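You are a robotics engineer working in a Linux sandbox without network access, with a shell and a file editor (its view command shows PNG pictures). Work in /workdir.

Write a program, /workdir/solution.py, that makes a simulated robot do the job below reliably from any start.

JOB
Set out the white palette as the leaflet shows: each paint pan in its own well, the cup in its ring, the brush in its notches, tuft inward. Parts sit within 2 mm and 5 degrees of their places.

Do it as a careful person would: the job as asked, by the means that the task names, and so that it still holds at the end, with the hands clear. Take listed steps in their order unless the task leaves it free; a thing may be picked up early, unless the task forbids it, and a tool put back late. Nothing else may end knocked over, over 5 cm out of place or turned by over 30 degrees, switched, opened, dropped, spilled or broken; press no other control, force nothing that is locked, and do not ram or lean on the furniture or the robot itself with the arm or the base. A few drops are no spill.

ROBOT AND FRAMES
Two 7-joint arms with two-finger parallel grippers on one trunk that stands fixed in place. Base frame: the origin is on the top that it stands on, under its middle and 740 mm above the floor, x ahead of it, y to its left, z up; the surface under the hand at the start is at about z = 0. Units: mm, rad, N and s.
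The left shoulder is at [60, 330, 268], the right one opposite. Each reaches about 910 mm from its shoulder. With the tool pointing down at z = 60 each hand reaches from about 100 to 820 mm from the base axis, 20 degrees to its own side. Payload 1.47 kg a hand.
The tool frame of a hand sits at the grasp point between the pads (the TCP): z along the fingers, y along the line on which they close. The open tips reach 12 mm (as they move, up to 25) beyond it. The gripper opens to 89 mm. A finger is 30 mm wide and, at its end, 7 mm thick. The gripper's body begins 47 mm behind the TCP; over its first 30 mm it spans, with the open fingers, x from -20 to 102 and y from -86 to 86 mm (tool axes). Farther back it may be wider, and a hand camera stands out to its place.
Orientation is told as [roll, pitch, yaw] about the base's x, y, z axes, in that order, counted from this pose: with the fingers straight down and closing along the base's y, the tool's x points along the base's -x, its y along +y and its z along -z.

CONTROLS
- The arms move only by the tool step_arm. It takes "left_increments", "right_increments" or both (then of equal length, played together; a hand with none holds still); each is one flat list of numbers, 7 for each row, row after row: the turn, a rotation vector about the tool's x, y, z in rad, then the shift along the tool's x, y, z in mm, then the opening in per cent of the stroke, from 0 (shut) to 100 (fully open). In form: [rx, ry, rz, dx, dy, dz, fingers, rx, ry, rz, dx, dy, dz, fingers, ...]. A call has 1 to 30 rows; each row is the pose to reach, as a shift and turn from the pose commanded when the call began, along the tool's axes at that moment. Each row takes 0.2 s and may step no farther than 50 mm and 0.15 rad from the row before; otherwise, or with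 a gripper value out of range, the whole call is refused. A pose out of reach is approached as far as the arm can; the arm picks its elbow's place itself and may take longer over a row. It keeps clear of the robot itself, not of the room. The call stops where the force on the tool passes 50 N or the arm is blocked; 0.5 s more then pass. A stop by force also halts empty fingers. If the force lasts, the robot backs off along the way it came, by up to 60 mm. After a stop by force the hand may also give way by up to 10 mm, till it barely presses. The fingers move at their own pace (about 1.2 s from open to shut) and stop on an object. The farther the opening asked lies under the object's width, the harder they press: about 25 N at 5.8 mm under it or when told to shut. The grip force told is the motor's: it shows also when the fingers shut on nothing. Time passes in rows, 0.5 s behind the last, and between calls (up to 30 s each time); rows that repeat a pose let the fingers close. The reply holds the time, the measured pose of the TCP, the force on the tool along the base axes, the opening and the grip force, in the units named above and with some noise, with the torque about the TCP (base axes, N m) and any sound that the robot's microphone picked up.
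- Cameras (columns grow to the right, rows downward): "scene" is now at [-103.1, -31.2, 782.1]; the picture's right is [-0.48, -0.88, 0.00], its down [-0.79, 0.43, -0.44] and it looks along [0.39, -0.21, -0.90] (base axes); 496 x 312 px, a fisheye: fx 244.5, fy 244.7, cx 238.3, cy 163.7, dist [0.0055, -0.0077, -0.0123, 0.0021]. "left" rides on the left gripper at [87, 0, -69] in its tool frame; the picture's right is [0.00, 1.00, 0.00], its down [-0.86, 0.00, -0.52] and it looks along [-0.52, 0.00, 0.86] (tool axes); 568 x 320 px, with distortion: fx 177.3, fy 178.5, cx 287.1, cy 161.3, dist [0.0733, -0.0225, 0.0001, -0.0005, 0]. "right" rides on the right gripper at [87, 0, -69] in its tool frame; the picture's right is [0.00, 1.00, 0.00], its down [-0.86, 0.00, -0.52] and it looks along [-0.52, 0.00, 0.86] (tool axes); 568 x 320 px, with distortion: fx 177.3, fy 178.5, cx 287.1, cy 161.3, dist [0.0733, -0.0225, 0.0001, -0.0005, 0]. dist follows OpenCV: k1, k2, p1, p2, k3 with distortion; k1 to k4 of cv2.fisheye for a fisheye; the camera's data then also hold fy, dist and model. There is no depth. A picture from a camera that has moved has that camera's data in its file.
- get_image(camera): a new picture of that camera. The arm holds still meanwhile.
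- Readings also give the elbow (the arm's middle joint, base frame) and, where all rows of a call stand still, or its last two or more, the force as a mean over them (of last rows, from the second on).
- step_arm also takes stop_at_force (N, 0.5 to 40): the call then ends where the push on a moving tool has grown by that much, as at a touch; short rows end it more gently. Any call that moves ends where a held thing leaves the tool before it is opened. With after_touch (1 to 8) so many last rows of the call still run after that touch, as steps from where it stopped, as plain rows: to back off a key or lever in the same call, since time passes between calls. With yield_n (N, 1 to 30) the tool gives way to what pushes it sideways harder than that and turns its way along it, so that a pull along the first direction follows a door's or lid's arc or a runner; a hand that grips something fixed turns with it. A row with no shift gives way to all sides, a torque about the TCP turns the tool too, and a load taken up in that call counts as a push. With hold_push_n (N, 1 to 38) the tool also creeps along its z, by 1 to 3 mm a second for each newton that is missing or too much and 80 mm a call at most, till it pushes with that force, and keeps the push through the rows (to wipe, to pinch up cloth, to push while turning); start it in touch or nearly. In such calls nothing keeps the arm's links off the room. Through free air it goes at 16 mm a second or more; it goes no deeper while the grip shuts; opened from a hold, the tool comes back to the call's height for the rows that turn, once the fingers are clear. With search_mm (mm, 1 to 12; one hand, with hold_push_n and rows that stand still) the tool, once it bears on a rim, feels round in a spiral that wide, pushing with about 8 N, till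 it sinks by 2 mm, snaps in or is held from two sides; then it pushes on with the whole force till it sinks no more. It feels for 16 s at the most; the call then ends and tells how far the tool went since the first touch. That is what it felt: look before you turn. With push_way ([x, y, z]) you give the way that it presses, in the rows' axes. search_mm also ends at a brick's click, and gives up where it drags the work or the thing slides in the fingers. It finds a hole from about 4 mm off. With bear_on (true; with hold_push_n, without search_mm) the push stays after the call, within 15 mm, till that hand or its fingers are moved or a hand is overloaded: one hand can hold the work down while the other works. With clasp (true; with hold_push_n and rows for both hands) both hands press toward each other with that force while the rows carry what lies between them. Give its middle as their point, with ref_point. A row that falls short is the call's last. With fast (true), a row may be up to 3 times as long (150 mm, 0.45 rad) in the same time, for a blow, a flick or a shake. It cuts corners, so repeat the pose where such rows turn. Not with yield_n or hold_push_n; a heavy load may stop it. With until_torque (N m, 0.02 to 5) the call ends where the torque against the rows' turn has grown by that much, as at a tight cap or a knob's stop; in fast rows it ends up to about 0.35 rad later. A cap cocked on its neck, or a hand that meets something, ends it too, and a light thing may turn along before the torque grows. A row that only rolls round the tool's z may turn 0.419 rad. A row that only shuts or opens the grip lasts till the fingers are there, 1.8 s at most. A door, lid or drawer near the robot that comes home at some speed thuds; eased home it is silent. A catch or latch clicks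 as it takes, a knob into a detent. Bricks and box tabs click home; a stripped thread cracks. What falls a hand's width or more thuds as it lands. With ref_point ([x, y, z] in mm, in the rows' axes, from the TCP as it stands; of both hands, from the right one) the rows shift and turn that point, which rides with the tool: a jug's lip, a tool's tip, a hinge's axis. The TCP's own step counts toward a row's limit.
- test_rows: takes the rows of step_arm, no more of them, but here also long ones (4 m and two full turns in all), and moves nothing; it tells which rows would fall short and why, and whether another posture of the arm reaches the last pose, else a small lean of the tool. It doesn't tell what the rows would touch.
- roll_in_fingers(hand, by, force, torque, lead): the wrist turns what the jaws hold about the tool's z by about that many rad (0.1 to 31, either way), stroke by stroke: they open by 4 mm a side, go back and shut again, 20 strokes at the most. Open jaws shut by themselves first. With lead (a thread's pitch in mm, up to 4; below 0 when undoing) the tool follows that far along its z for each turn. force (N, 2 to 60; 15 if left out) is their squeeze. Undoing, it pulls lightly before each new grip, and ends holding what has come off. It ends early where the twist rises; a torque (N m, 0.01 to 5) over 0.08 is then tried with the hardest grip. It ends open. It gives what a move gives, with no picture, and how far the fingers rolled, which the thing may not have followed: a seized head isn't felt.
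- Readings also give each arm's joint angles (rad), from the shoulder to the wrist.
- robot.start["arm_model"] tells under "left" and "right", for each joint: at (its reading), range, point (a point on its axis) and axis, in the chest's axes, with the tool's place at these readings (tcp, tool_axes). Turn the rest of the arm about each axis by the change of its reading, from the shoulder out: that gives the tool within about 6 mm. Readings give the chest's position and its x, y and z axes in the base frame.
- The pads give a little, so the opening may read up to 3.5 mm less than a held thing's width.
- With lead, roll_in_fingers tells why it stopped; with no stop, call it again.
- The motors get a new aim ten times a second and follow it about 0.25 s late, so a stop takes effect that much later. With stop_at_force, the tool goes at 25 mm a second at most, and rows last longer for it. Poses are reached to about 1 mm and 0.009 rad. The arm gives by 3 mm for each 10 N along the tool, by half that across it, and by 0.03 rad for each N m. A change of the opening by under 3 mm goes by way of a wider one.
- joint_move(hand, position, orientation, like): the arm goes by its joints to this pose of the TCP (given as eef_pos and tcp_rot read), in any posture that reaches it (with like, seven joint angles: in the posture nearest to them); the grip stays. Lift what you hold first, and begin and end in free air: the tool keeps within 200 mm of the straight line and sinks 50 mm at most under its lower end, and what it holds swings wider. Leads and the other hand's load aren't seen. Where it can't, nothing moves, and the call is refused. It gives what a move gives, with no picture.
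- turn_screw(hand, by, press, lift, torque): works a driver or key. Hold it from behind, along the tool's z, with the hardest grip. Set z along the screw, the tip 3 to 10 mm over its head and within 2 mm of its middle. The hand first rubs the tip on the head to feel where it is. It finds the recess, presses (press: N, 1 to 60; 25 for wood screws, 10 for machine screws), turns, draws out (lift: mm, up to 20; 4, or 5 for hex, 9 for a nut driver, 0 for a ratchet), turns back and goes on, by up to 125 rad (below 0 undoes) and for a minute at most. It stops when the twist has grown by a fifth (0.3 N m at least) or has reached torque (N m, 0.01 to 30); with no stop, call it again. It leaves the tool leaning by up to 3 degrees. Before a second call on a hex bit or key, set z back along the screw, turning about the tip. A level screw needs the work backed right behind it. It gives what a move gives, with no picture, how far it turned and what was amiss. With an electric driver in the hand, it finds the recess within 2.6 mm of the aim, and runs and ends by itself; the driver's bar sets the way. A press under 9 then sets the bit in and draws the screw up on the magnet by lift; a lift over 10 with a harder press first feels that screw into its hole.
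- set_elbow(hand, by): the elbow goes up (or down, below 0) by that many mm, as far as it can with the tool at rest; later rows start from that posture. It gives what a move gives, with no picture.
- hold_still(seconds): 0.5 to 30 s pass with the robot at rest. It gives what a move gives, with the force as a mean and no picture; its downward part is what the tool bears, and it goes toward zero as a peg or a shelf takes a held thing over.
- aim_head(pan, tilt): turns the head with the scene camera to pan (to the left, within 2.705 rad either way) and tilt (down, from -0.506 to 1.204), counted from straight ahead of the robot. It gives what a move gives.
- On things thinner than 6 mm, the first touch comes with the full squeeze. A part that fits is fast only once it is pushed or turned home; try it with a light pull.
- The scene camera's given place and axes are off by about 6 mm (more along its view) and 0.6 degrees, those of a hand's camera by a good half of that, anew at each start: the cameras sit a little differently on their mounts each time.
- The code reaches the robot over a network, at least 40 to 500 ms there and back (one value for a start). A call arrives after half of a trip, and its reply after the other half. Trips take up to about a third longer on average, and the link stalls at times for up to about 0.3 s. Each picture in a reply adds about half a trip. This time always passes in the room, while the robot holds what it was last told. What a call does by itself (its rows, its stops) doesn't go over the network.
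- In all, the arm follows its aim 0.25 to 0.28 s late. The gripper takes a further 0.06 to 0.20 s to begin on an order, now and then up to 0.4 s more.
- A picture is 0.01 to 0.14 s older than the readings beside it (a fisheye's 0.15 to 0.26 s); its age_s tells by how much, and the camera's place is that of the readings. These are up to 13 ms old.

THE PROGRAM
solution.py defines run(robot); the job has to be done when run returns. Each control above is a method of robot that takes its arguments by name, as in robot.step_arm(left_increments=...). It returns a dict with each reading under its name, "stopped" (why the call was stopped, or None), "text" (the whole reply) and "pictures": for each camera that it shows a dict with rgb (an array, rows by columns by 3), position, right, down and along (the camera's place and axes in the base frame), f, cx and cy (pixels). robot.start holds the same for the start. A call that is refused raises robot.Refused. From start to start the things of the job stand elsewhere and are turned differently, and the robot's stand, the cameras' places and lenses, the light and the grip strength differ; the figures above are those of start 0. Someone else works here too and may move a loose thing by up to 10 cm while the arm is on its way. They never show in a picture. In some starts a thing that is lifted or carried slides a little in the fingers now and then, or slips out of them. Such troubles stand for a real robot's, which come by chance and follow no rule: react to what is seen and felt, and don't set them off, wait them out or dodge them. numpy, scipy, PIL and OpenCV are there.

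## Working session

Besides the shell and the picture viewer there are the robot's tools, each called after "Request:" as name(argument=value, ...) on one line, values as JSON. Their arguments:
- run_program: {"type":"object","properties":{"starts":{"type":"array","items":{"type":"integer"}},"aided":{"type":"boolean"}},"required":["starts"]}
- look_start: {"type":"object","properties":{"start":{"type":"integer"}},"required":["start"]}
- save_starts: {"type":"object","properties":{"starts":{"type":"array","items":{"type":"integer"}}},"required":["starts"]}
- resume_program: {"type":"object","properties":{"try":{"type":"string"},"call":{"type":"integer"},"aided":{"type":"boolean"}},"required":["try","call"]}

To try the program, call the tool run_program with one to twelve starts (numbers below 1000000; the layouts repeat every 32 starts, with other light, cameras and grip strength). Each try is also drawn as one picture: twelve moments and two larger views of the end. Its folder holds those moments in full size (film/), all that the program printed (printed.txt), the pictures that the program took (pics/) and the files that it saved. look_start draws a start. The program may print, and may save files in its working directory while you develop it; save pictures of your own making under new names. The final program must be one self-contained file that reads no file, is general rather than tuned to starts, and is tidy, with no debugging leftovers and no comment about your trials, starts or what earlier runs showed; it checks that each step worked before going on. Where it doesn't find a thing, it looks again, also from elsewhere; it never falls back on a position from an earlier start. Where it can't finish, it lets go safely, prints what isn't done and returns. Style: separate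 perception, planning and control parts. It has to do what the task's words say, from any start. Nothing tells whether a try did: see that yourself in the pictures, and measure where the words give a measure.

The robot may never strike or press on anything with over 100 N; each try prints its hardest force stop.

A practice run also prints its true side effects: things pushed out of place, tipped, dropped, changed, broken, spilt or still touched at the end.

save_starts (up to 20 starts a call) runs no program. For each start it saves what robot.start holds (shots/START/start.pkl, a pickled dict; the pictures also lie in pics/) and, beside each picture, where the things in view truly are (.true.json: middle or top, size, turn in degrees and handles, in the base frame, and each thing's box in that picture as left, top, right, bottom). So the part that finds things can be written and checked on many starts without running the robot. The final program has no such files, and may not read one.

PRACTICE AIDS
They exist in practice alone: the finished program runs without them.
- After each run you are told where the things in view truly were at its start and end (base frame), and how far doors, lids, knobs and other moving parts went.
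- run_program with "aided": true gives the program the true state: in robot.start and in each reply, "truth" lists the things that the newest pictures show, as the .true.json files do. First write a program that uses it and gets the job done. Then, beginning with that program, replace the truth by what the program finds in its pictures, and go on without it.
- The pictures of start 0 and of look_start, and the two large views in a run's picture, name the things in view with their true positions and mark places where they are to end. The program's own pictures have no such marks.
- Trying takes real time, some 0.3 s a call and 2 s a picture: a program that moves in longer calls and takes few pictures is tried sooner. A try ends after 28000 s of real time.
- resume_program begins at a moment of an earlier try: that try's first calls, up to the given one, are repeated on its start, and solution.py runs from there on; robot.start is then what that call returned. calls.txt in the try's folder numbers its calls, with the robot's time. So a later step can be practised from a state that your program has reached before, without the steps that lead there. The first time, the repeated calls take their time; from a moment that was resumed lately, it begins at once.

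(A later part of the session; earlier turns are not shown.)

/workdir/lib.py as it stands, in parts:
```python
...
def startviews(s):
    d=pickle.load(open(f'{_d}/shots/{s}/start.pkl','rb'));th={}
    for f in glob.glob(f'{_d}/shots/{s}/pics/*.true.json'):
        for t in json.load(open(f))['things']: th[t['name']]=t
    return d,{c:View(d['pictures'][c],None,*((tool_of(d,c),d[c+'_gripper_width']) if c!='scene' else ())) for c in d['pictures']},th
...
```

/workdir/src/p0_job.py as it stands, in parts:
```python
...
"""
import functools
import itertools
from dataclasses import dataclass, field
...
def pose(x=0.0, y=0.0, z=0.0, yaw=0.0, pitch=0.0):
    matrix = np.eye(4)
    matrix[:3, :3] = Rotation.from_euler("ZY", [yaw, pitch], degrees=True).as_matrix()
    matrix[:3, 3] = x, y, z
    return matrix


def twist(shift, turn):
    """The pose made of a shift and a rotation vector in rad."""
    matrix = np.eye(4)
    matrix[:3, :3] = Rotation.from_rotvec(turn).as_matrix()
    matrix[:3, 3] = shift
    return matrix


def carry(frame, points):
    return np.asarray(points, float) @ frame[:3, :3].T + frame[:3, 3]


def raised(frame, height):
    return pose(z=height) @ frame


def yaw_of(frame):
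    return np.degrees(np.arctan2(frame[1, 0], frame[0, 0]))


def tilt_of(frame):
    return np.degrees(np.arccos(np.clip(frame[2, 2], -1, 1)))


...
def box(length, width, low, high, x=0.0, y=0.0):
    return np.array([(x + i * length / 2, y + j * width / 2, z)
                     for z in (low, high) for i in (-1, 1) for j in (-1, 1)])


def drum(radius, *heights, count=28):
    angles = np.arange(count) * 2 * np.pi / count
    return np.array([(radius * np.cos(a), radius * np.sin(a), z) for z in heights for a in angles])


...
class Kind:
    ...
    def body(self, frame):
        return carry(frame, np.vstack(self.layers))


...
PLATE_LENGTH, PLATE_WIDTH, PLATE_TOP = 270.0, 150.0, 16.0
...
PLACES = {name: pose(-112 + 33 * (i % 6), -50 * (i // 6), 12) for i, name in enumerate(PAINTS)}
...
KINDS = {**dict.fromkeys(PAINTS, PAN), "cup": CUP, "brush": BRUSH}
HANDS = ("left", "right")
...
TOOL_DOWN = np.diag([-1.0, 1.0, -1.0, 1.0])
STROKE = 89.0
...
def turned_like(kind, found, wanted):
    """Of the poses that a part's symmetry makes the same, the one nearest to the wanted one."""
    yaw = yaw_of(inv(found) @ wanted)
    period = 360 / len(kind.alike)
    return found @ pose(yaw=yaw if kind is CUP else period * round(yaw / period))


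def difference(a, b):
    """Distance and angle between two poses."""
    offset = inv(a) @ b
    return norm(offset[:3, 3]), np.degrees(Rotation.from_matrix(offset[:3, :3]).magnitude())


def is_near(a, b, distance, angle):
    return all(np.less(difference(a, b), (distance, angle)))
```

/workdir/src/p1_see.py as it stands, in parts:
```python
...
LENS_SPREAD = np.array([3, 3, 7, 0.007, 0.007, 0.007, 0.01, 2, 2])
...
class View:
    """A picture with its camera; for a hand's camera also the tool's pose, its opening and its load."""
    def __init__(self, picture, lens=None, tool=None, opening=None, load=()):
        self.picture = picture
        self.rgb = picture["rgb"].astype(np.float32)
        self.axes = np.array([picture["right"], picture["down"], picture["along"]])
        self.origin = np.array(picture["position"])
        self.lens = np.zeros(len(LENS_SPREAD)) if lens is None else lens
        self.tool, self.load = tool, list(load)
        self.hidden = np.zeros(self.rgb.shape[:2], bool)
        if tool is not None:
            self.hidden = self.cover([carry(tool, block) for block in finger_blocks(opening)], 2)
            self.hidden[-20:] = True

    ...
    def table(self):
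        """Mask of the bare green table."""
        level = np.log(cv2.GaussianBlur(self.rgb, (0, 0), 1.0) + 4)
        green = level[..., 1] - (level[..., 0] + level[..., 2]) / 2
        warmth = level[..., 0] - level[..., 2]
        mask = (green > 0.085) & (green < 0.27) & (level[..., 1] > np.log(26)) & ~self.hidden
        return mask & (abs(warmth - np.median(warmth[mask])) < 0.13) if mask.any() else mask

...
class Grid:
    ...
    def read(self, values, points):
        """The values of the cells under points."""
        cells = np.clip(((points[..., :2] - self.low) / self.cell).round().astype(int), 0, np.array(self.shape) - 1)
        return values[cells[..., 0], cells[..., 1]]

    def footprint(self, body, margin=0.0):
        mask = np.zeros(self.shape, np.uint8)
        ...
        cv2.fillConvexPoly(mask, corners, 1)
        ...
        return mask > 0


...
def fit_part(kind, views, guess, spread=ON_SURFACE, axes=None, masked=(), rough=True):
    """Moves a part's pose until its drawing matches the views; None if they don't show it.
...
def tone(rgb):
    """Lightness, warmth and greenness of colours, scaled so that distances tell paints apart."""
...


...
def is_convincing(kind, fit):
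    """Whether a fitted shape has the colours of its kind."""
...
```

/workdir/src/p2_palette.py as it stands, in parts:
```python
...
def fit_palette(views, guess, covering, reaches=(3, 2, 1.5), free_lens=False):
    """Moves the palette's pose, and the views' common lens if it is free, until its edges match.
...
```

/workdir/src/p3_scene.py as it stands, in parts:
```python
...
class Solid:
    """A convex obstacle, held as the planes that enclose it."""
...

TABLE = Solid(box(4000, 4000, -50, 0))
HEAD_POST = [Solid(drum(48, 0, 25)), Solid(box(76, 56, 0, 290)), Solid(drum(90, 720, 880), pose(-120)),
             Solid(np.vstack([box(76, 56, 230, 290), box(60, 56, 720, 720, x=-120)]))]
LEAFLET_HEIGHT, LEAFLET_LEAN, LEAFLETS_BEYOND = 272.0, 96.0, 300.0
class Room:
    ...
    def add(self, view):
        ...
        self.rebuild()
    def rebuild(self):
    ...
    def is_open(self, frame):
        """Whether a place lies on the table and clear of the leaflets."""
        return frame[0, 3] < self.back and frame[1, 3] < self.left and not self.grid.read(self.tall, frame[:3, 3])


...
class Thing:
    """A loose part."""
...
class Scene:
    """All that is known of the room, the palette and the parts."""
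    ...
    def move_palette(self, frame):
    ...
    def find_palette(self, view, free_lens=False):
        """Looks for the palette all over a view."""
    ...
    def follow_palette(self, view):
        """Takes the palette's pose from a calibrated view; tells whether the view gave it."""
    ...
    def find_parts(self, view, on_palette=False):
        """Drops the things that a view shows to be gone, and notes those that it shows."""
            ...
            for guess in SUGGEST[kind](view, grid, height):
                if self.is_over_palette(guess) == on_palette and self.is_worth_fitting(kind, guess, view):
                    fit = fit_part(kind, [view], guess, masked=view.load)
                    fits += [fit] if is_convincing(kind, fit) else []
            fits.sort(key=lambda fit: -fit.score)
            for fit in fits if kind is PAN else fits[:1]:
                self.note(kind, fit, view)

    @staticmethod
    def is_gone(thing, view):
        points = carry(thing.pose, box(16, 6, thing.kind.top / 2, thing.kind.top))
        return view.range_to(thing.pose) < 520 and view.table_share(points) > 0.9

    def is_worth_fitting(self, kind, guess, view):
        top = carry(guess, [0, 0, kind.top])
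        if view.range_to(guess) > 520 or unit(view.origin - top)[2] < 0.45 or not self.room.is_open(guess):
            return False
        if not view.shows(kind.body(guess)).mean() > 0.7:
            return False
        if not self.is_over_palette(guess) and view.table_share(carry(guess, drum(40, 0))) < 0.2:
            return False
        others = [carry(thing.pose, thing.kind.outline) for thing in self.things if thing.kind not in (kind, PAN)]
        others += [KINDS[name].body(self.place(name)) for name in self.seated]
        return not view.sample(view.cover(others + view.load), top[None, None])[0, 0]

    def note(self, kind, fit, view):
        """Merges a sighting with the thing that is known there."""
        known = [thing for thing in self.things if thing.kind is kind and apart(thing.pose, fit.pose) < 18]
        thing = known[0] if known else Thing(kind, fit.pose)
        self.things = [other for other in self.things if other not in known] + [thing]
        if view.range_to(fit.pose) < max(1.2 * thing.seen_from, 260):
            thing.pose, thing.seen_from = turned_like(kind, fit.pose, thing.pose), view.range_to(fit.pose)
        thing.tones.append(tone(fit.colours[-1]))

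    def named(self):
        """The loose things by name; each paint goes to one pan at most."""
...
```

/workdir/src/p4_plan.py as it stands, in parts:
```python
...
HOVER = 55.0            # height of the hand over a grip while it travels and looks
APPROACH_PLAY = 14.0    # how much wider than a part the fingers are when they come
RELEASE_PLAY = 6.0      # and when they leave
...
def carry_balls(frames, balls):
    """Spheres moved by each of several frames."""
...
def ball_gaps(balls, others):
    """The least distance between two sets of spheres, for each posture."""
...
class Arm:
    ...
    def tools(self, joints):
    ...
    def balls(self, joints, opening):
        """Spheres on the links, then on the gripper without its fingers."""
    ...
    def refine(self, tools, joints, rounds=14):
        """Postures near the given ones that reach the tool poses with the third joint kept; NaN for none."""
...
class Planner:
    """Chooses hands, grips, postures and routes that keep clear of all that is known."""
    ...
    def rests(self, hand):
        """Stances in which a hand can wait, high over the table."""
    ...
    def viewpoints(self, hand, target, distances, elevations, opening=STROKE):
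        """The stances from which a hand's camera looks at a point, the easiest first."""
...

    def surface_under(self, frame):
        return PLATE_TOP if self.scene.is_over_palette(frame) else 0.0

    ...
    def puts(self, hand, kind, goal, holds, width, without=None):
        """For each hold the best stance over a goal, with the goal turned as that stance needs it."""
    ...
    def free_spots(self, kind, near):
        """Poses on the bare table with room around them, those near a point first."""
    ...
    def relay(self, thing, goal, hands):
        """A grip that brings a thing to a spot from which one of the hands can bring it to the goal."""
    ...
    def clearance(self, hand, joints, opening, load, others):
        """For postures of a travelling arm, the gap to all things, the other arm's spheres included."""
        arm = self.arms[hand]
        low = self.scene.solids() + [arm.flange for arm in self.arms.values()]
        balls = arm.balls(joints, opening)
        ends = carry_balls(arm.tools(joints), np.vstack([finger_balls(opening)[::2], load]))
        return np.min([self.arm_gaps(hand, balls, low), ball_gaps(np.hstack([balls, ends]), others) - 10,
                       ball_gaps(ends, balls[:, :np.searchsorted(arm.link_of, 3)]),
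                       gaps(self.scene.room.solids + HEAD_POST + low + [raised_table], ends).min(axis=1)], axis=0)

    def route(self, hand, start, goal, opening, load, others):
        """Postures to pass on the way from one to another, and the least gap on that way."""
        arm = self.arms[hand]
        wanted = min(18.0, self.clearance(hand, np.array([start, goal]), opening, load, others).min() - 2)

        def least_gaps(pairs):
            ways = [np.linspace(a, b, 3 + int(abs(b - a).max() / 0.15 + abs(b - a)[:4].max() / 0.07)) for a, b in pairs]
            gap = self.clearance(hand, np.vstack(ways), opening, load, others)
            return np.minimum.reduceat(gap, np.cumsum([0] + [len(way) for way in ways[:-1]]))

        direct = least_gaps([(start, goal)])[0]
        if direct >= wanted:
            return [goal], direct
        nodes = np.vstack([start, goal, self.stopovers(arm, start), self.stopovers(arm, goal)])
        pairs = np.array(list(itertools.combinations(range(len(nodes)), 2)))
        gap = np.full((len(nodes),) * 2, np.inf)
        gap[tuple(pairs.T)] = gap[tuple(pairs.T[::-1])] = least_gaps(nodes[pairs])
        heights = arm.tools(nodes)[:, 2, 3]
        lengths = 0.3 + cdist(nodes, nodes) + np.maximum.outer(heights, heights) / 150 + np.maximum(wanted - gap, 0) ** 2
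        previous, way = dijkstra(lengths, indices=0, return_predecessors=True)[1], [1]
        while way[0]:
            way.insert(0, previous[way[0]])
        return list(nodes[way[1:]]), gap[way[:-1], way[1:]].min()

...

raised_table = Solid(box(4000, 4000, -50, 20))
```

View /workdir/v/a.png

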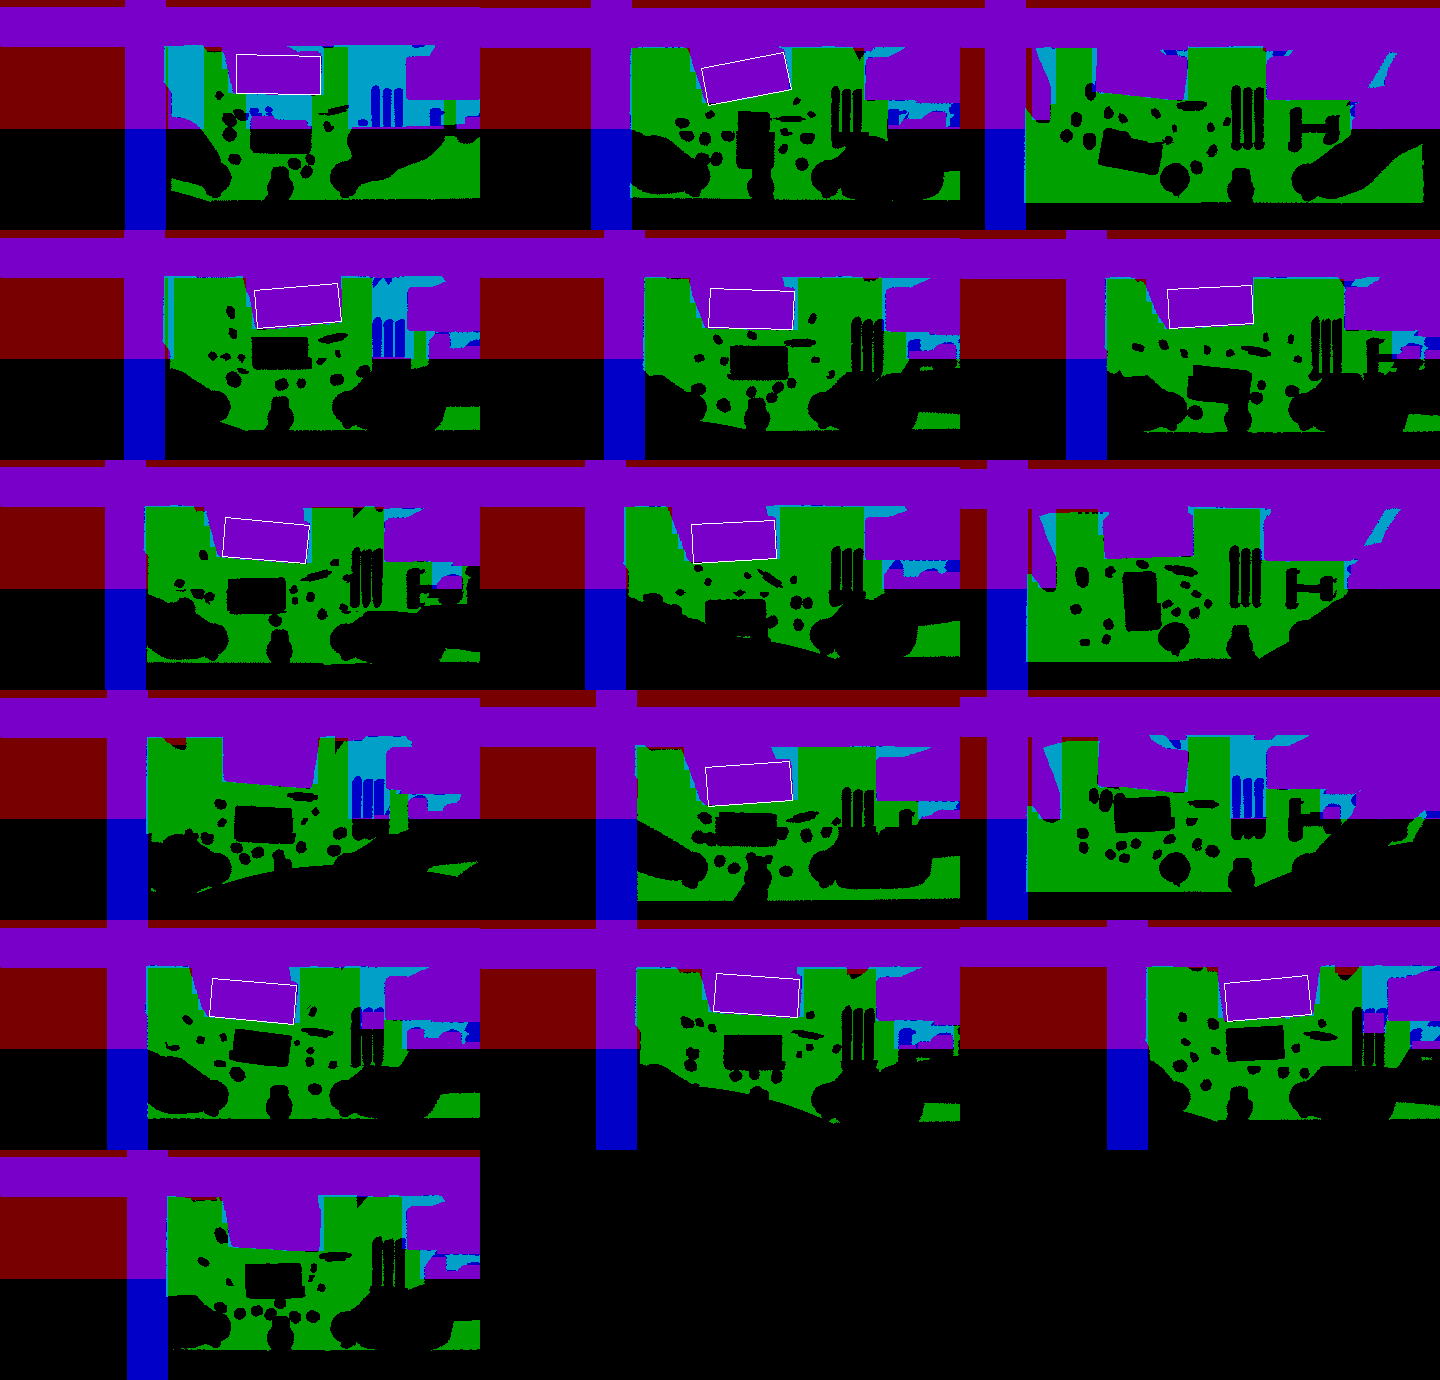

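```bash
cd /workdir; python - <<'EOF'
p='src/p3_scene.py';s=open(p).read()
s=s.replace('''        return frame[0, 3] < self.back and frame[1, 3] < self.left and not self.grid.read(self.tall, frame[:3, 3])''','''        inside = frame[0, 3] < self.back and frame[1, 3] < self.left
        return inside and not self.grid.read(self.tall, carry(frame, drum(20, 0))).all()''')
s=s.replace('''TABLE = Solid(box(4000, 4000, -50, 0))
''','''TABLE = Solid(box(4000, 4000, -50, 0))
LOW_CLUTTER = Solid(box(4000, 4000, -50, 20))
''')
s=s.replace('''        thing.tones.append(tone(fit.colours[-1]))
''','''        thing.tones.append(tone(fit.colours[-1]))
        self.room.flat |= self.room.grid.footprint(thing.body, 10)
''')
open(p,'w').write(s)
p='src/p4_plan.py';s=open(p).read()
s=s.replace("raised_table = Solid(box(4000, 4000, -50, 20))\n\n\n","").replace("[raised_table]","[LOW_CLUTTER]")
open(p,'w').write(s)
EOF
cat > src/p5_control.py <<'EOF'
# ======================================================================================
# Control
# ======================================================================================

class Setback(Exception):
    """A step did not work out; it is to be planned and tried anew."""


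@dataclass
class Load:
    """A part in a hand."""
    name: str
    thing: Thing
    width: float
    pose: np.ndarray                # in the tool's frame
    first_seen: np.ndarray = None   # as the camera showed it when it was gripped


class Rig:
    """The robot's calls and its latest readings."""

    def __init__(self, robot):
        self.robot, self.readings = robot, robot.start
        self.lenses = {hand: np.zeros(len(LENS_SPREAD)) for hand in HANDS}
        self.fingers = dict.fromkeys(HANDS, STROKE)
        self.loads = dict.fromkeys(HANDS)

    def tool(self, hand):
        return twist(self.readings[f"{hand}_eef_pos"],
                     Rotation.from_euler("xyz", self.readings[f"{hand}_tcp_rot"]).as_rotvec()) @ TOOL_DOWN

    def joints(self, hand):
        return np.array(self.readings[f"{hand}_joint angles"])

    def opening(self, hand):
        return self.readings[f"{hand}_gripper_width"]

    def call(self, control, **arguments):
        """Runs a control that moves something; tells whether it ran to its end."""
        try:
            self.readings = getattr(self.robot, control)(**arguments)
        except self.robot.Refused as refusal:
            raise Setback(f"{control} was refused: {refusal}") from None
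        return not self.readings["stopped"]

    def rows(self, hand, goal, step, pause):
        """Rows that lead in a straight line from the tool's measured pose to a goal."""
        change = inv(self.tool(hand)) @ goal
        change = np.r_[Rotation.from_matrix(change[:3, :3]).as_rotvec(), change[:3, 3]]
        count = int(np.clip(np.ceil(max(norm(change[:3]) / 0.1, norm(change[3:]) / step)), 1, 30 - pause))
        shares = np.minimum(np.arange(1, count + pause + 1) / count, 1)
        rows = np.c_[np.outer(shares, change), np.full(len(shares), 100 * self.fingers[hand] / STROKE)]
        return {f"{hand}_increments": rows.ravel().tolist()}

    def glide(self, hand, goal, step=20.0, pause=1, **options):
        return self.call("step_arm", **self.rows(hand, goal, step, pause), **options)

    def can_glide(self, hand, goal):
        return "fall short" not in self.robot.test_rows(**self.rows(hand, goal, 20, 0))["text"]

    def rise(self, hand, height, step=20.0):
        return self.glide(hand, raised(self.tool(hand), height), step, 0)

    def set_fingers(self, hand, opening):
        self.fingers[hand] = opening
        self.glide(hand, self.tool(hand), pause=2)

    def swing(self, hand, tool, joints):
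        orientation = Rotation.from_matrix((tool @ TOOL_DOWN)[:3, :3]).as_euler("xyz")
        return self.call("joint_move", hand=hand, position=tool[:3, 3].tolist(),
                         orientation=orientation.tolist(), like=joints.tolist())

    def view(self, camera, picture=None):
        picture = picture or self.robot.get_image(camera=camera)["pictures"][camera]
        if camera not in HANDS:
            return View(picture)
        tool, load = self.tool(camera), self.loads[camera]
        return View(picture, self.lenses[camera], tool, self.opening(camera),
                    [load.thing.kind.body(tool @ load.pose)] if load else [])


class Worker:
    """Does the job step by step, and checks each step by sight and touch."""

    def __init__(self, robot):
        self.rig, self.scene = Rig(robot), Scene()
        self.planner = Planner(robot.start, self.scene)
        self.calibrated = []
        self.hints = {}     # where a part that is missing was last known to be

    # ---- Moving ----------------------------------------------------------------------

    def arm_balls(self, hand, joints):
        arm = self.planner.arms[hand]
        return np.hstack([arm.balls(joints, self.rig.opening(hand)),
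                          carry_balls(arm.tools(joints), np.array([[0, 0, 0, 45]]))])

    def follow_route(self, stance):
        """Takes an arm to a stance, round all obstacles and the other arm as it stands."""
        rig, hand, other = self.rig, stance.hand, Planner.other(stance.hand)
        arm, load = self.planner.arms[hand], rig.loads[hand]
        held = carry_balls(load.pose[None], load.thing.kind.balls)[0] if load else np.zeros((0, 4))
        way, gap = self.planner.route(hand, rig.joints(hand), stance.joints, rig.opening(hand), held,
                                      self.arm_balls(other, rig.joints(other)[None]))
        if gap is None:
            self.planner.failed.append((hand, stance.tool))
            raise Setback("no free way was found")
        postures = [rig.joints(hand)]
        for joints in way:
            pieces = int(np.ceil(max(abs(joints - postures[-1]) / [0.8, 0.8, 0.8, 0.8, 1.5, 1.5, 3.2]) + 1e-6))
            postures += list(np.linspace(postures[-1], joints, pieces + 1)[1:])
        postures = np.array(postures[1:])
        for tool, joints in zip([*arm.tools(postures)[:-1], stance.tool], postures):
            try:
                if not rig.swing(hand, tool, joints):
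                    raise Setback(f"the arm was stopped: {rig.readings['stopped']}")
            except Setback:
                self.planner.failed.append((hand, stance.tool))
                raise
            self.check_load(hand)

    def travel(self, stance):
        """Takes an arm to a stance, after the other one has made room."""
        rig, hand, other = self.rig, stance.hand, Planner.other(stance.hand)
        arm = self.planner.arms[hand]
        lowest, _ = arm.refine(raised(stance.tool, -HOVER)[None], stance.joints[None], 6)
        ends = self.arm_balls(hand, np.vstack([rig.joints(hand), stance.joints, lowest]))
        swept = self.arm_balls(hand, np.linspace(rig.joints(hand), stance.joints, 8))

        def hindrance(joints):
            waiting = self.arm_balls(other, joints[None])
            return (np.maximum(70 - ball_gaps(ends, waiting).min(), 0) / 10
                    + np.clip(40 - ball_gaps(swept, waiting).min(), 0, 60) / 30)

        rest = min(self.planner.rests(other), key=lambda rest: rest.cost + hindrance(rest.joints))
        if rig.tool(other)[2, 3] < 300 or hindrance(rig.joints(other)) > rest.cost + hindrance(rest.joints) + 0.3:
            self.follow_route(rest)
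        self.follow_route(stance)

    def park(self):
        for hand in sorted(HANDS, key=lambda hand: self.rig.tool(hand)[2, 3]):
            self.follow_route(min(self.planner.rests(hand), key=lambda rest: rest.cost))

    def settle(self, hand, goal):
        """Brings the tool to a pose as exactly as it can."""
        for _ in range(4):
            if is_near(self.rig.tool(hand), goal, 0.3, 0.4):
                break
            if not self.rig.glide(hand, goal, 4, stop_at_force=4):
                raise Setback("the hand met something")

    def check_load(self, hand):
        load = self.rig.loads[hand]
        if load and not load.width - 4.5 < self.rig.opening(hand) < load.width + 3:
            self.hints[load.name] = self.rig.tool(hand)
            self.rig.loads[hand] = None
            self.rig.set_fingers(hand, load.width + RELEASE_PLAY)
            raise Setback("it left the fingers")

    # ---- Looking ---------------------------------------------------------------------

    def look(self, hand, for_parts=True):
        """Takes a picture with a hand's camera and brings the scene up to date."""
        scene, view = self.scene, self.rig.view(hand)
        if hand in self.calibrated:
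            view.gave_palette = scene.follow_palette(view)
            scene.room.add(view)
        if for_parts:
            scene.find_parts(view)
        return view

    def look_at(self, target, distances, elevations=(90, 70), hands=HANDS):
        """Brings the camera that gets there most easily over a point; gives its hand, or None."""
        stances = [stance for hand in hands
                   for stance in self.planner.viewpoints(hand, target, distances, elevations, self.rig.opening(hand))]
        for stance in sorted(stances, key=lambda stance: stance.cost + self.planner.effort(stance, self.rig.joints(stance.hand)))[:3]:
            with contextlib.suppress(Setback):
                self.travel(stance)
                return stance.hand
        return None

    def lookouts(self, xs, spacing):
        return [np.array([x, y, 0.0]) for x in xs for y in np.arange(self.scene.room.left - 170, -520, -spacing)]

    def survey(self):
        """Maps the room, finds the palette, calibrates the cameras on it and finds the parts."""
        rig, scene = self.rig, self.scene
        for camera, picture in rig.robot.start["pictures"].items():
            scene.room.add(rig.view(camera, picture))
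        for hand in HANDS:
            rig.rise(hand, max(350 - rig.tool(hand)[2, 3], 0), 40)
        scene.room.add(rig.view("scene"))
        self.park()
        for pan in (0.7, -0.6, 0.0):
            rig.call("aim_head", pan=pan, tilt=1.0)
            scene.room.add(rig.view("scene"))
        views = []
        for target in self.lookouts([250], 210):
            hand = self.look_at(target, (400,))
            if hand:
                views.append((hand, rig.view(hand)))
                scene.room.add(views[-1][1])
        for _, view in sorted(views, key=lambda pair: abs(pair[1].origin[1] - 100)):
            if scene.find_palette(view, free_lens=True):
                break
        if scene.palette is None:
            self.search_palette(pose(250))
        for hand in sorted(HANDS, key=lambda hand: norm(self.planner.arms[hand].base - scene.palette[:3, 3])):
            views += [(hand, view) for view in self.calibrate(hand)]
        if not self.calibrated:
            raise Setback("no camera could be calibrated on the palette")
        for hand, view in sorted(views, key=lambda pair: pair[0] in self.calibrated):
            scene.find_parts(view)
        scene.room.rebuild()

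    def calibrate(self, hand):
        """Corrects a hand's camera by pictures of the palette from several sides; gives those pictures."""
        rig, scene = self.rig, self.scene
        views, visited = [], []
        for _ in range(10):
            stances = self.planner.viewpoints(hand, carry(scene.palette, [0, 0, PLATE_TOP]), (185, 260), (90, 62))
            stance = self.planner.most_different(stances, visited)
            if stance is None or len(views) == 5:
                break
            visited.append(stance)
            try:
                self.travel(stance)
            except Setback:
                continue
            view = rig.view(hand)
            scene.room.add(view)
            fit = fit_palette(views + [view], scene.palette, scene.covering, (8, 6, 4, 3, 2, 1.5), free_lens=True)
            if fit.holds:
                views.append(view)
                rig.lenses[hand][:] = fit.lens
                scene.move_palette(fit.pose)
            else:
                before = scene.palette
                if scene.find_palette(view, free_lens=True) and (len(views) < 2 or not is_near(before, scene.palette, 10, 3)):
                    views, visited = [view], [stance]
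                else:
                    scene.move_palette(before)
        if len(views) >= 4:
            self.calibrated.append(hand)
        return views

    def search(self, around, is_found, hands=HANDS):
        """Looks over the table, first where something was last known to be, until it is found."""
        def nearest_first(targets):
            return sorted(targets, key=lambda target: norm(target[:2] - around[:2, 3]))

        for targets, distances in [([around[:3, 3] * [1, 1, 0]], (260, 330)),
                                   (nearest_first(self.lookouts([250], 210)), (400,)),
                                   (nearest_first(self.lookouts([90, 420], 170)), (260, 330))]:
            for target in targets:
                hand = self.look_at(target, distances, hands=hands)
                if hand and is_found(hand):
                    return True
        return False

    def search_palette(self, around, hands=HANDS):
        def is_found(hand):
            if hand in self.calibrated:
                return self.look(hand, for_parts=False).gave_palette
            return self.scene.find_palette(self.rig.view(hand), free_lens=True)

        if not self.search(around, is_found, hands):
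            raise Setback("the palette was not found")

    def locate(self, name):
        def is_found(hand):
            view = self.look(hand)
            if name not in self.scene.named():
                self.scene.find_parts(view, on_palette=True)
            return name in self.scene.named()

        if name not in self.scene.named() and not self.search(self.hints.get(name, self.scene.palette), is_found):
            raise Setback("it was not found")
        self.hints[name] = self.scene.named()[name].pose
        return self.scene.named()[name]

    # ---- Taking ----------------------------------------------------------------------

    def sight(self, thing, views, tolerance):
        """Measures where a thing lies from close by; it has to be about where it was expected."""
        kind, scene = thing.kind, self.scene
        others = [other.body for other in scene.things if other is not thing]
        others += [KINDS[name].body(scene.place(name)) for name in scene.seated]
        fit = fit_part(kind, views, thing.pose, masked=others)
        if not is_convincing(kind, fit):
            scene.things = [other for other in scene.things if other is not thing]
            raise Setback("it is no longer there")
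        expected, thing.pose = thing.pose, fit.pose
        if not is_near(expected, fit.pose, *tolerance):
            raise Setback("it has moved")

    def take(self, name, thing, grip):
        rig, scene, hand, kind = self.rig, self.scene, grip.take.hand, thing.kind
        play = APPROACH_PLAY if self.planner.surface_under(thing.pose) == 0 else RELEASE_PLAY
        rig.set_fingers(hand, grip.width + play)
        self.travel(grip.take)
        planned = thing.pose
        high = self.look(hand)
        if scene.named().get(name) is not thing:
            raise Setback("it is no longer there")
        self.sight(thing, [high], (12, 12))
        if not is_near(planned, thing.pose, 5, 6):
            raise Setback("it is not quite where it was thought to be")
        if not rig.can_glide(hand, thing.pose @ grip.hold):
            self.planner.failed.append((hand, grip.take.tool))
            raise Setback("the grip is out of reach")
        if not rig.glide(hand, raised(thing.pose @ grip.hold, kind.top - kind.tips + 10), 10, stop_at_force=5):
            self.planner.failed.append((hand, grip.take.tool))
            raise Setback("the hand met something")
        self.sight(thing, [rig.view(hand)], (4, 6))
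        if not rig.glide(hand, thing.pose @ grip.hold, 4, stop_at_force=4):
            self.planner.failed.append((hand, grip.take.tool))
            raise Setback("the fingers met something")
        rig.set_fingers(hand, 0)
        if not grip.width - 4.5 < rig.opening(hand) < grip.width + 3:
            rig.set_fingers(hand, grip.width + play)
            raise Setback("the fingers did not close on it")
        scene.things.remove(thing)
        held = squared(inv(rig.tool(hand)) @ thing.pose, inv(grip.hold))
        load = rig.loads[hand] = Load(name, thing, grip.width, held)
        load.first_seen = self.see_load(rig.view(hand), load)
        rig.rise(hand, HOVER, 15)
        self.check_load(hand)

    @staticmethod
    def see_load(view, load):
        """The pose in the tool's frame at which a view shows the held part, were it no higher or lower."""
        guess = view.tool @ load.pose
        across = view.tool[:3, 1]
        axes = pose(yaw=np.degrees(np.arctan2(-across[0], across[1])))
        fit = fit_part(load.thing.kind, [view], guess, (5, 0.7, 0, 0, 5, 0), axes, rough=False)
        return inv(view.tool) @ fit.pose if fit else load.pose

    # ---- Putting ---------------------------------------------------------------------

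    def let_go(self, hand):
        rig, load = self.rig, self.rig.loads[hand]
        rig.set_fingers(hand, load.width + RELEASE_PLAY)
        rig.loads[hand] = None
        rig.rise(hand, HOVER, 10)

    def put_down(self, stance):
        """Sets the held part on the table under a stance, where it is loose again."""
        rig, hand = self.rig, stance.hand
        load = rig.loads[hand]
        self.travel(stance)
        rig.glide(hand, raised(stance.tool, 8 - HOVER), 10, stop_at_force=4)
        self.check_load(hand)
        if not rig.readings["stopped"]:
            rig.glide(hand, raised(stance.tool, -4 - HOVER), 1.5, stop_at_force=3)
        self.check_load(hand)
        lying = rig.tool(hand) @ load.pose
        load.thing.pose = pose(*lying[:2, 3], load.thing.kind.lying, yaw_of(lying))
        self.scene.things.append(load.thing)
        self.let_go(hand)

    def put_aside(self, hand):
        """Sets the held part on the nearest free spot of the table."""
        load = self.rig.loads[hand]
        kind = load.thing.kind
        for spot in self.planner.free_spots(kind, self.rig.tool(hand)):
            (stance, _), = self.planner.puts(hand, kind, spot, [inv(load.pose)], load.width)
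            if stance.cost < np.inf:
                return self.put_down(stance)
        raise Setback("there is no free spot to put it down")

    def aim(self, hand, name):
        """Looks at the held part and the palette; gives the tool's pose that seats the part."""
        scene, load = self.scene, self.rig.loads[hand]
        view = self.look(hand, for_parts=False)
        self.check_load(hand)
        if not view.gave_palette:
            return None
        seen = self.see_load(view, load)
        debug('aim', name, difference(load.first_seen, seen), (inv(load.first_seen) @ seen)[:3, 3], (inv(load.pose) @ seen)[:3, 3])
        if not is_near(load.first_seen, seen, 1.2, 5):
            raise Setback("it slid in the fingers")
        return turned_like(load.thing.kind, scene.place(name), view.tool @ load.pose) @ inv(load.pose)

    def approach(self, hand, name):
        """Brings the held part just over its place, wherever the palette is by then."""
        rig, scene, load = self.rig, self.scene, self.rig.loads[hand]
        kind = load.thing.kind
        for _ in range(5):
            (stance, _), = self.planner.puts(hand, kind, scene.place(name), [inv(load.pose)], load.width)
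            if stance.cost == np.inf:
                raise Setback("its place cannot be reached with this grip")
            self.travel(stance)
            seat = self.aim(hand, name)
            if seat is None:
                self.search_palette(scene.palette, [hand])
                self.check_load(hand)
            elif is_near(raised(seat, HOVER), stance.tool, 8, 6):
                if not (rig.can_glide(hand, seat) and rig.glide(hand, raised(seat, kind.sink + 9), 10, stop_at_force=4)):
                    self.check_load(hand)
                    self.planner.failed.append((hand, stance.tool))
                    raise Setback("the way down to its place is not free")
                closer = self.aim(hand, name)
                if closer is not None and is_near(closer, seat, 4, 3):
                    return closer
                rig.rise(hand, HOVER - kind.sink - 9)
        raise Setback("the palette could not be made out")

    def seat(self, hand, name):
        """Lowers the held part into its place, and lets go if it has gone all the way in."""
        rig, kind = self.rig, KINDS[name]
        seat = self.approach(hand, name)
        sideways = [(0, 0), (0.9, 0), (-0.9, 0), (0, 0.9), (0, -0.9), (1.8, 0), (-1.8, 0)]
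        for x, y in sideways:
            goal = pose(*(pose(yaw=yaw_of(seat @ TOOL_DOWN))[:2, :2] @ (x, y))) @ seat
            self.settle(hand, raised(goal, kind.sink + 2.5))
            rig.glide(hand, raised(goal, -3), 1, 0, stop_at_force=3)
            self.check_load(hand)
            short = rig.tool(hand)[2, 3] - seat[2, 3]
            debug('seat', name, (x, y), round(short, 1), (inv(seat) @ rig.tool(hand))[:3, 3], rig.readings[hand + '_ft_force'], rig.readings['stopped'] is not None)
            if short < 1.8:
                self.let_go(hand)
                self.scene.seated.add(name)
                return
            rig.rise(hand, max(kind.sink + 2.5 - short, 2), 4)
        raise Setback("it does not go into its place")

    # ---- The job ---------------------------------------------------------------------

    def inspect(self, names, views):
        """Measures seated parts in views of the palette; those that are out of place count as loose again."""
        scene = self.scene
        for name in names:
            kind, place = KINDS[name], scene.place(name)
            others = [KINDS[other].body(scene.place(other)) for other in scene.seated if other != name]
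            fit = fit_part(kind, views, place, (3, 3, 2, 4, 4, 6), masked=others, rough=False)
            debug('inspect', name, fit and ((inv(place) @ fit.pose)[:3, 3], np.array(difference(place, fit.pose)), round(fit.score, 2), is_convincing(kind, fit)))

    def set_out(self, name):
        """Brings one part to its place, by way of a spot on the table if one grip can't do it."""
        scene, planner = self.scene, self.planner
        while name not in scene.seated:
            thing = self.locate(name)
            grip = planner.grip(thing, scene.place(name), self.calibrated)
            if grip:
                self.take(name, thing, grip)
                self.seat(grip.take.hand, name)
                self.inspect([name], [self.look(grip.take.hand)])
            else:
                grip = planner.relay(thing, scene.place(name), self.calibrated)
                if not grip:
                    raise Setback("it cannot be reached")
                self.take(name, thing, grip)
                self.put_down(grip.put)

    def recover(self):
        """Brings the hands up from the table and empties them."""
        for hand in HANDS:
            with contextlib.suppress(Setback):
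                self.check_load(hand)
            height = self.rig.tool(hand)[2, 3]
            if height < HOVER + 15:
                self.rig.rise(hand, HOVER + 35 - height, 10)
            if self.rig.loads[hand]:
                self.put_aside(hand)

    def persist(self, what, step, tries):
        """Runs a step again after each setback; tells whether it worked in the end."""
        for _ in range(tries):
            try:
                self.recover()
                step()
                return True
            except Setback as setback:
                print(f"{what}: {setback}")
        return False

    def work(self):
        if self.persist("survey", self.survey, 3):
            debug('survey', self.calibrated, self.scene.palette[:2, 3], yaw_of(self.scene.palette), {h: l * [1, 1, 1, 1e3, 1e3, 1e3, 100, 1, 1] for h, l in self.rig.lenses.items()}, len(self.scene.things), [n for n in PLACES if n not in self.scene.named()])
            for name in PLACES:
                self.persist(name, functools.partial(self.set_out, name), 8)
            views = [self.look(self.look_at(self.scene.palette[:3, 3], (d,), hands=self.calibrated)) for d in (190, 240)]
            self.inspect(self.scene.seated, views)
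        self.persist("parking", self.park, 3)
        missing = [name for name in PLACES if name not in self.scene.seated]
        print("Not in place: " + ", ".join(missing) if missing else "The palette is set out.")


def run(robot):
    Worker(robot).work()
EOF
python - <<'EOF'
p='/workdir/src/p0_job.py';s=open(p).read()
s=s.replace("import functools\n","import contextlib\nimport functools\n")
s=s.replace('''def difference(a, b):''','''def squared(held, meant):
    """A part's pose in the tool's frame after the pads have centred it and turned it square."""
    square = meant.copy()
    square[[0, 2], 3] = held[[0, 2], 3]
    return square


def difference(a, b):''')
open(p,'w').write(s)
p='/workdir/src/p4_plan.py';s=open(p).read()
s=s.replace('''    def surface_under(''','''    @staticmethod
    def effort(stance, joints):
        return 0.15 * norm(stance.joints - joints)

    @staticmethod
    def most_different(stances, visited):
        """The stance that is least like those visited, if one is unlike them all."""
        def novelty(stance):
            differences = [difference(stance.tool, other.tool) for other in visited]
            return min((distance / 3 + angle for distance, angle in differences), default=100)

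        fresh = [stance for stance in stances if novelty(stance) > 30]
        return max(fresh, key=lambda stance: novelty(stance) - 25 * stance.cost, default=None)

    def surface_under(''')
s=s.replace('''        """Postures to pass on the way from one to another, and the least gap on that way."""''','''        """Postures to pass on the way from one to another; None if there is no free way."""''')
s=s.replace('''        direct = least_gaps([(start, goal)])[0]
        if direct >= wanted:
            return [goal], direct
''','''        if least_gaps([(start, goal)])[0] >= wanted:
            return [goal]
''')
s=s.replace("return list(nodes[way[1:]]), gap[way[:-1], way[1:]].min()","return list(nodes[way[1:]]) if gap[way[:-1], way[1:]].min() > min(wanted - 3, 3) else None")
open(p,'w').write(s)
p='/workdir/src/p5_control.py';s=open(p).read()
s=s.replace("way, gap = self.planner.route","way = self.planner.route").replace("if gap is None:","if way is None:")
open(p,'w').write(s)
p='/workdir/src/p1_see.py';s=open(p).read()
s=s.replace("        self.tool, self.load = tool, list(load)\n","        self.tool, self.load = tool, list(load)\n        self.gave_palette = False\n")
open(p,'w').write(s)
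EOF
cat > t_plan.py <<'EOF'
from lib import *
def tname(n): return n.split()[0] if 'pan' in n else 'cup' if 'cup' in n else 'brush' if n=='watercolour brush' else None
def truth_scene(s):
    d,V,th=startviews(s);sc=Scene()
    for v in V.values(): sc.room.add(v)
    t=th['watercolour palette'];r=sc.room
    x,y=r.grid.xy[...,0],r.grid.xy[...,1]
    r.bare|=(x<345)&(x>-30)&(y<r.left)
    sc.move_palette(pose(*t['centre'][:2],0,t['yaw']));N={}
    for n,t in th.items():
        k=tname(n)
        if k: N[k]=Thing(KINDS[k],pose(*t['centre'][:2],15 if k=='brush' else 0,0 if k=='cup' else t['yaw']+(90 if k=='brush' else 0)));sc.things.append(N[k])
    return d,sc,N
if __name__=='__main__':
  for s in map(int,sys.argv[1:]):
    d,sc,N=truth_scene(s);P=Planner(d,sc);t0=time.time();o=[]
    hands=[h for h in HANDS if len(P.viewpoints(h,carry(sc.palette,[0,0,16]),(185,260),(90,62)))>=6]
    for n in PLACES:
        if n not in N: continue
        g=P.grip(N[n],sc.place(n),hands);rel=''
        if g is None: g=P.relay(N[n],sc.place(n),hands);rel='RELAY'
        if g is None: o.append(f'{n} NONE {N[n].pose[:2,3]}')
        elif g.cost>2.5 or rel: o.append(f'{n} {rel} {N[n].pose[:2,3]} {g.take.hand} w{g.width} lean {tilt_of(g.take.tool@TOOL_DOWN):.0f} c {g.take.cost:.1f}+{g.put.cost:.1f}')
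        sc.things.remove(N[n]);sc.seated.add(n)
    print(s,hands,len(N),round(time.time()-t0),'s',*o,sep=' | ')
EOF
OMP_NUM_THREADS=1 python t_plan.py 0 2 4 6 8 10 12 14 > /tmp/a & OMP_NUM_THREADS=1 python t_plan.py 1 3 5 7 9 11 13 15; wait; cat /tmp/a
```

```text
1 | ['left', 'right'] | 14 | 5 | s | pink  [140. 286.] right w30 lean 12 c 6.3+0.9 | purple  [ 289. -127.] left w30 lean 25 c 2.2+1.6 | blue  [ 120. -203.] left w19 lean 35 c 3.1+2.0 | green  [ 193. -112.] left w30 lean 25 c 2.6+0.6 | black  [ 436. -188.] right w30 lean 12 c 2.2+1.6 | cup  [322. 382.] right w40 lean 12 c 1.2+1.5
3 | ['left', 'right'] | 13 | 5 | s | red  [168.  -2.] right w30 lean 25 c 3.1+0.4 | teal  [ 233. -397.] left w30 lean 35 c 3.0+1.0 | green  [173. -97.] left w30 lean 25 c 2.5+1.1 | cup  [190. 230.] right w40 lean 25 c 2.1+1.2
5 | ['right'] | 14 | 9 | s | yellow  [370. 371.] right w30 lean 25 c 2.7+1.7 | orange NONE [189. 492.] | red RELAY [ 147. -265.] left w19 lean 12 c 2.3+0.2 | pink  [358. 495.] right w19 lean 55 c 6.0+1.6 | purple  [ 300. -291.] right w30 lean 45 c 5.0+1.2 | blue  [116. -90.] right w19 lean 45 c 5.3+1.6 | teal  [ 410. -135.] right w30 lean 25 c 3.0+1.2 | green  [ 174. -115.] right w30 lean 45 c 5.5+1.0 | black  [ 401. -257.] right w19 lean 25 c 2.9+1.4 | cup  [ 38. 205.] right w40 lean 25 c 3.6+0.4 | brush  [343. -81.] right w9 lean 25 c 3.5+0.8
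7 | ['right'] | 14 | 8 | s | yellow NONE [174. 418.] | red  [ 218. -182.] right w19 lean 55 c 6.2+2.6 | purple  [ 346. -170.] right w19 lean 25 c 3.3+1.5 | blue  [124. -62.] right w30 lean 45 c 6.0+2.4 | teal RELAY [ 107. -193.] left w19 lean 35 c 3.1+1.0 | green  [268. -27.] right w19 lean 25 c 3.0+1.5 | beige  [402. 297.] right w30 lean 0 c 0.6+2.0 | brown  [287. 392.] right w19 lean 25 c 2.2+1.4 | grey  [367.  58.] right w19 lean 25 c 3.1+1.6 | black  [ 218. -241.] right w19 lean 55 c 6.1+2.1 | cup  [237. 523.] right w40 lean 45 c 4.6+0.7
9 | ['left', 'right'] | 14 | 5 | s | yellow  [124.  18.] right w30 lean 35 c 3.4+0.5 | red  [ 149. -256.] left w30 lean 45 c 4.0+1.3 | purple  [ 234. -286.] left w30 lean 25 c 2.2+0.9 | teal  [164. -94.] left w19 lean 55 c 5.3+1.7 | green  [ 288. -118.] right w30 lean 35 c 3.9+1.1 | beige  [227. 448.] right w30 lean 25 c 2.3+1.0 | black  [ 336. -176.] left w30 lean 25 c 2.9+1.2 | cup  [370. 290.] right w40 lean 12 c 1.6+1.4 | brush  [ 411. -103.] right w9 lean 0 c 3.6+0.2
11 | ['left'] | 14 | 24 | s | yellow NONE [155. 781.] | orange RELAY [104. 580.] left w19 lean 45 c 5.0+1.0 | red  [144. 142.] left w30 lean 55 c 6.2+1.9 | pink  [225. 787.] left w30 lean 45 c 4.1+1.0 | purple NONE [198. 356.] | blue NONE [295. 244.] | teal RELAY [174. 525.] left w19 lean 55 c 6.1+0.8 | green NONE [124. 416.] | beige  [166. 596.] left w30 lean 45 c 4.8+1.2 | brown  [122. 649.] left w30 lean 35 c 3.6+0.9 | grey  [411. 731.] left w30 lean 25 c 6.0+1.2 | black NONE [179. 217.] | cup  [370. 674.] left w40 lean 12 c 1.4+1.2 | brush NONE [377. 191.]
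13 | ['left', 'right'] | 13 | 5 | s | pink  [433. 293.] right w30 lean 12 c 2.8+0.6 | teal  [ 470. -250.] right w30 lean 25 c 7.1+0.3 | green  [ 274. -198.] left w30 lean 35 c 3.2+1.5 | grey  [185.  31.] right w19 lean 25 c 2.7+1.6 | black  [ 313. -249.] left w30 lean 12 c 1.4+1.2 | cup  [430. 349.] left w40 lean 25 c 2.5+0.5 | brush  [ 378. -231.] left w9 lean 12 c 1.2+1.5
15 | ['left', 'right'] | 14 | 5 | s | yellow  [123.  51.] right w30 lean 25 c 2.8+0.4 | orange  [383. 376.] right w19 lean 25 c 2.2+1.4 | red  [ 112. -159.] left w30 lean 25 c 2.2+1.1 | purple  [ 357. -170.] left w30 lean 12 c 1.9+1.0 | blue  [110. -70.] left w30 lean 25 c 3.4+0.5 | teal  [176.   2.] right w19 lean 25 c 3.3+0.2 | green  [ 307. -160.] left w30 lean 35 c 3.2+1.5 | brown  [157. 301.] right w30 lean 12 c 2.3+0.5 | cup  [502. 285.] left w40 lean 12 c 6.6+0.5 | brush  [ 414. -264.] left w9 lean 12 c 2.9+1.2
0 | ['left', 'right'] | 13 | 6 | s | red  [127. -70.] left w30 lean 25 c 2.8+1.0 | purple  [  86. -130.] left w19 lean 12 c 1.9+1.7 | blue  [ 333. -418.] left w19 lean 25 c 2.2+1.4 | green  [ 147. -149.] left w30 lean 35 c 3.7+1.3 | beige  [397. 125.] right w30 lean 12 c 2.0+0.9 | brown  [152. 232.] right w30 lean 12 c 1.6+1.0 | grey  [472. 295.] left w30 lean 45 c 5.3+1.1 | cup  [383. 198.] left w40 lean 25 c 3.3+0.5
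2 | [] | 14 | 1 | s | yellow NONE [355. 580.] | orange NONE [338. 812.] | red NONE [115. 217.] | pink NONE [260. 858.] | purple NONE [199. 146.] | blue NONE [250. 354.] | teal NONE [338.  64.] | green NONE [305. 329.] | beige NONE [473. 743.] | brown NONE [379. 413.] | grey NONE [377. 652.] | black NONE [311. 147.] | cup NONE [227. 747.] | brush NONE [416. 248.]
4 | ['left', 'right'] | 14 | 5 | s | yellow  [151. 287.] right w30 lean 12 c 4.6+0.3 | red  [420.  31.] right w30 lean 0 c 5.8+0.9 | blue  [ 502. -264.] right w30 lean 35 c 4.5+0.7 | teal  [109. -72.] left w30 lean 35 c 3.6+1.7 | green  [ 178. -170.] left w30 lean 35 c 4.3+1.1 | beige  [398. 199.] right w30 lean 12 c 1.9+0.7 | brown  [ 160. -105.] left w30 lean 25 c 2.9+0.9 | grey  [138.  29.] right w30 lean 25 c 2.7+1.0 | cup  [ 68. 160.] right w40 lean 35 c 3.0+1.2
6 | ['left', 'right'] | 14 | 6 | s | yellow  [333. 485.] left w30 lean 25 c 3.7+0.5 | orange  [304. -76.] left w30 lean 12 c 1.8+1.3 | red  [ 263. -162.] left w30 lean 25 c 2.4+0.8 | pink  [153.  21.] right w19 lean 25 c 3.2+1.4 | purple  [ 433. -274.] right w30 lean 12 c 2.3+0.5 | blue  [ 357. -335.] right w30 lean 35 c 4.2+0.7 | beige  [288. 396.] right w19 lean 12 c 1.2+1.4 | brown  [467. 369.] left w30 lean 25 c 4.7+1.0 | black  [ 188. -214.] left w30 lean 35 c 3.2+1.2 | cup  [222. 453.] right w40 lean 25 c 2.8+0.4 | brush  [ 366. -175.] left w9 lean 25 c 3.1+1.5
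8 | [] | 14 | 1 | s | yellow NONE [ 48. 664.] | orange NONE [417. 474.] | red NONE [273. 210.] | pink NONE [123. 654.] | purple NONE [319. 264.] | blue NONE [179. 224.] | teal NONE [228. 354.] | green NONE [181. 314.] | beige NONE [ 33. 770.] | brown NONE [200. 815.] | grey NONE [389. 639.] | black NONE [228. 153.] | cup NONE [346. 782.] | brush NONE [391. 288.]
10 | ['left', 'right'] | 11 | 4 | s | red  [ 227. -121.] left w30 lean 35 c 3.4+1.4 | blue  [  38. -138.] left w30 lean 35 c 3.1+0.7 | teal  [ 292. -383.] right w19 lean 45 c 5.0+2.0 | green  [ 95. -52.] right w30 lean 45 c 6.8+1.4 | beige  [ 90. 189.] right w19 lean 12 c 1.7+1.4 | brown  [ 54. 120.] right w30 lean 25 c 2.5+0.7 | black  [ 236. -338.] left w30 lean 25 c 2.2+1.0 | cup  [310. 259.] right w40 lean 25 c 2.3+1.4 | brush  [ 312. -212.] left w9 lean 35 c 3.3+0.8
12 | ['left', 'right'] | 13 | 5 | s | yellow  [443. 452.] left w19 lean 35 c 4.7+2.5 | red  [ 484. -160.] right w30 lean 12 c 3.5+0.2 | purple  [  92. -177.] left w30 lean 25 c 2.5+0.6 | blue  [ 238. -151.] left w30 lean 12 c 1.6+1.7 | teal  [ 294. -154.] right w19 lean 35 c 4.1+0.3 | green  [329. -87.] right w30 lean 25 c 2.9+1.1 | beige  [345. 390.] right w30 lean 25 c 2.2+1.0 | brown  [306. 520.] left w30 lean 35 c 3.8+1.4 | black  [ 223. -268.] left w30 lean 25 c 2.8+1.1 | brush  [ 386. -177.] left w9 lean 25 c 3.0+1.2
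14 | ['left', 'right'] | 13 | 5 | s | yellow  [259. 217.] right w30 lean 45 c 4.0+1.4 | orange  [459. 276.] left w30 lean 12 c 2.6+0.5 | pink  [215. 301.] right w30 lean 25 c 2.2+1.0 | beige  [337. 264.] right w19 lean 12 c 1.1+2.1 | brown  [293. 114.] right w30 lean 12 c 1.2+1.7 | grey  [120. 170.] right w19 lean 12 c 1.5+1.5 | black  [ 431. -412.] right w30 lean 25 c 3.2+0.7 | brush  [ 369. -394.] left w9 lean 25 c 2.2+1.1
```

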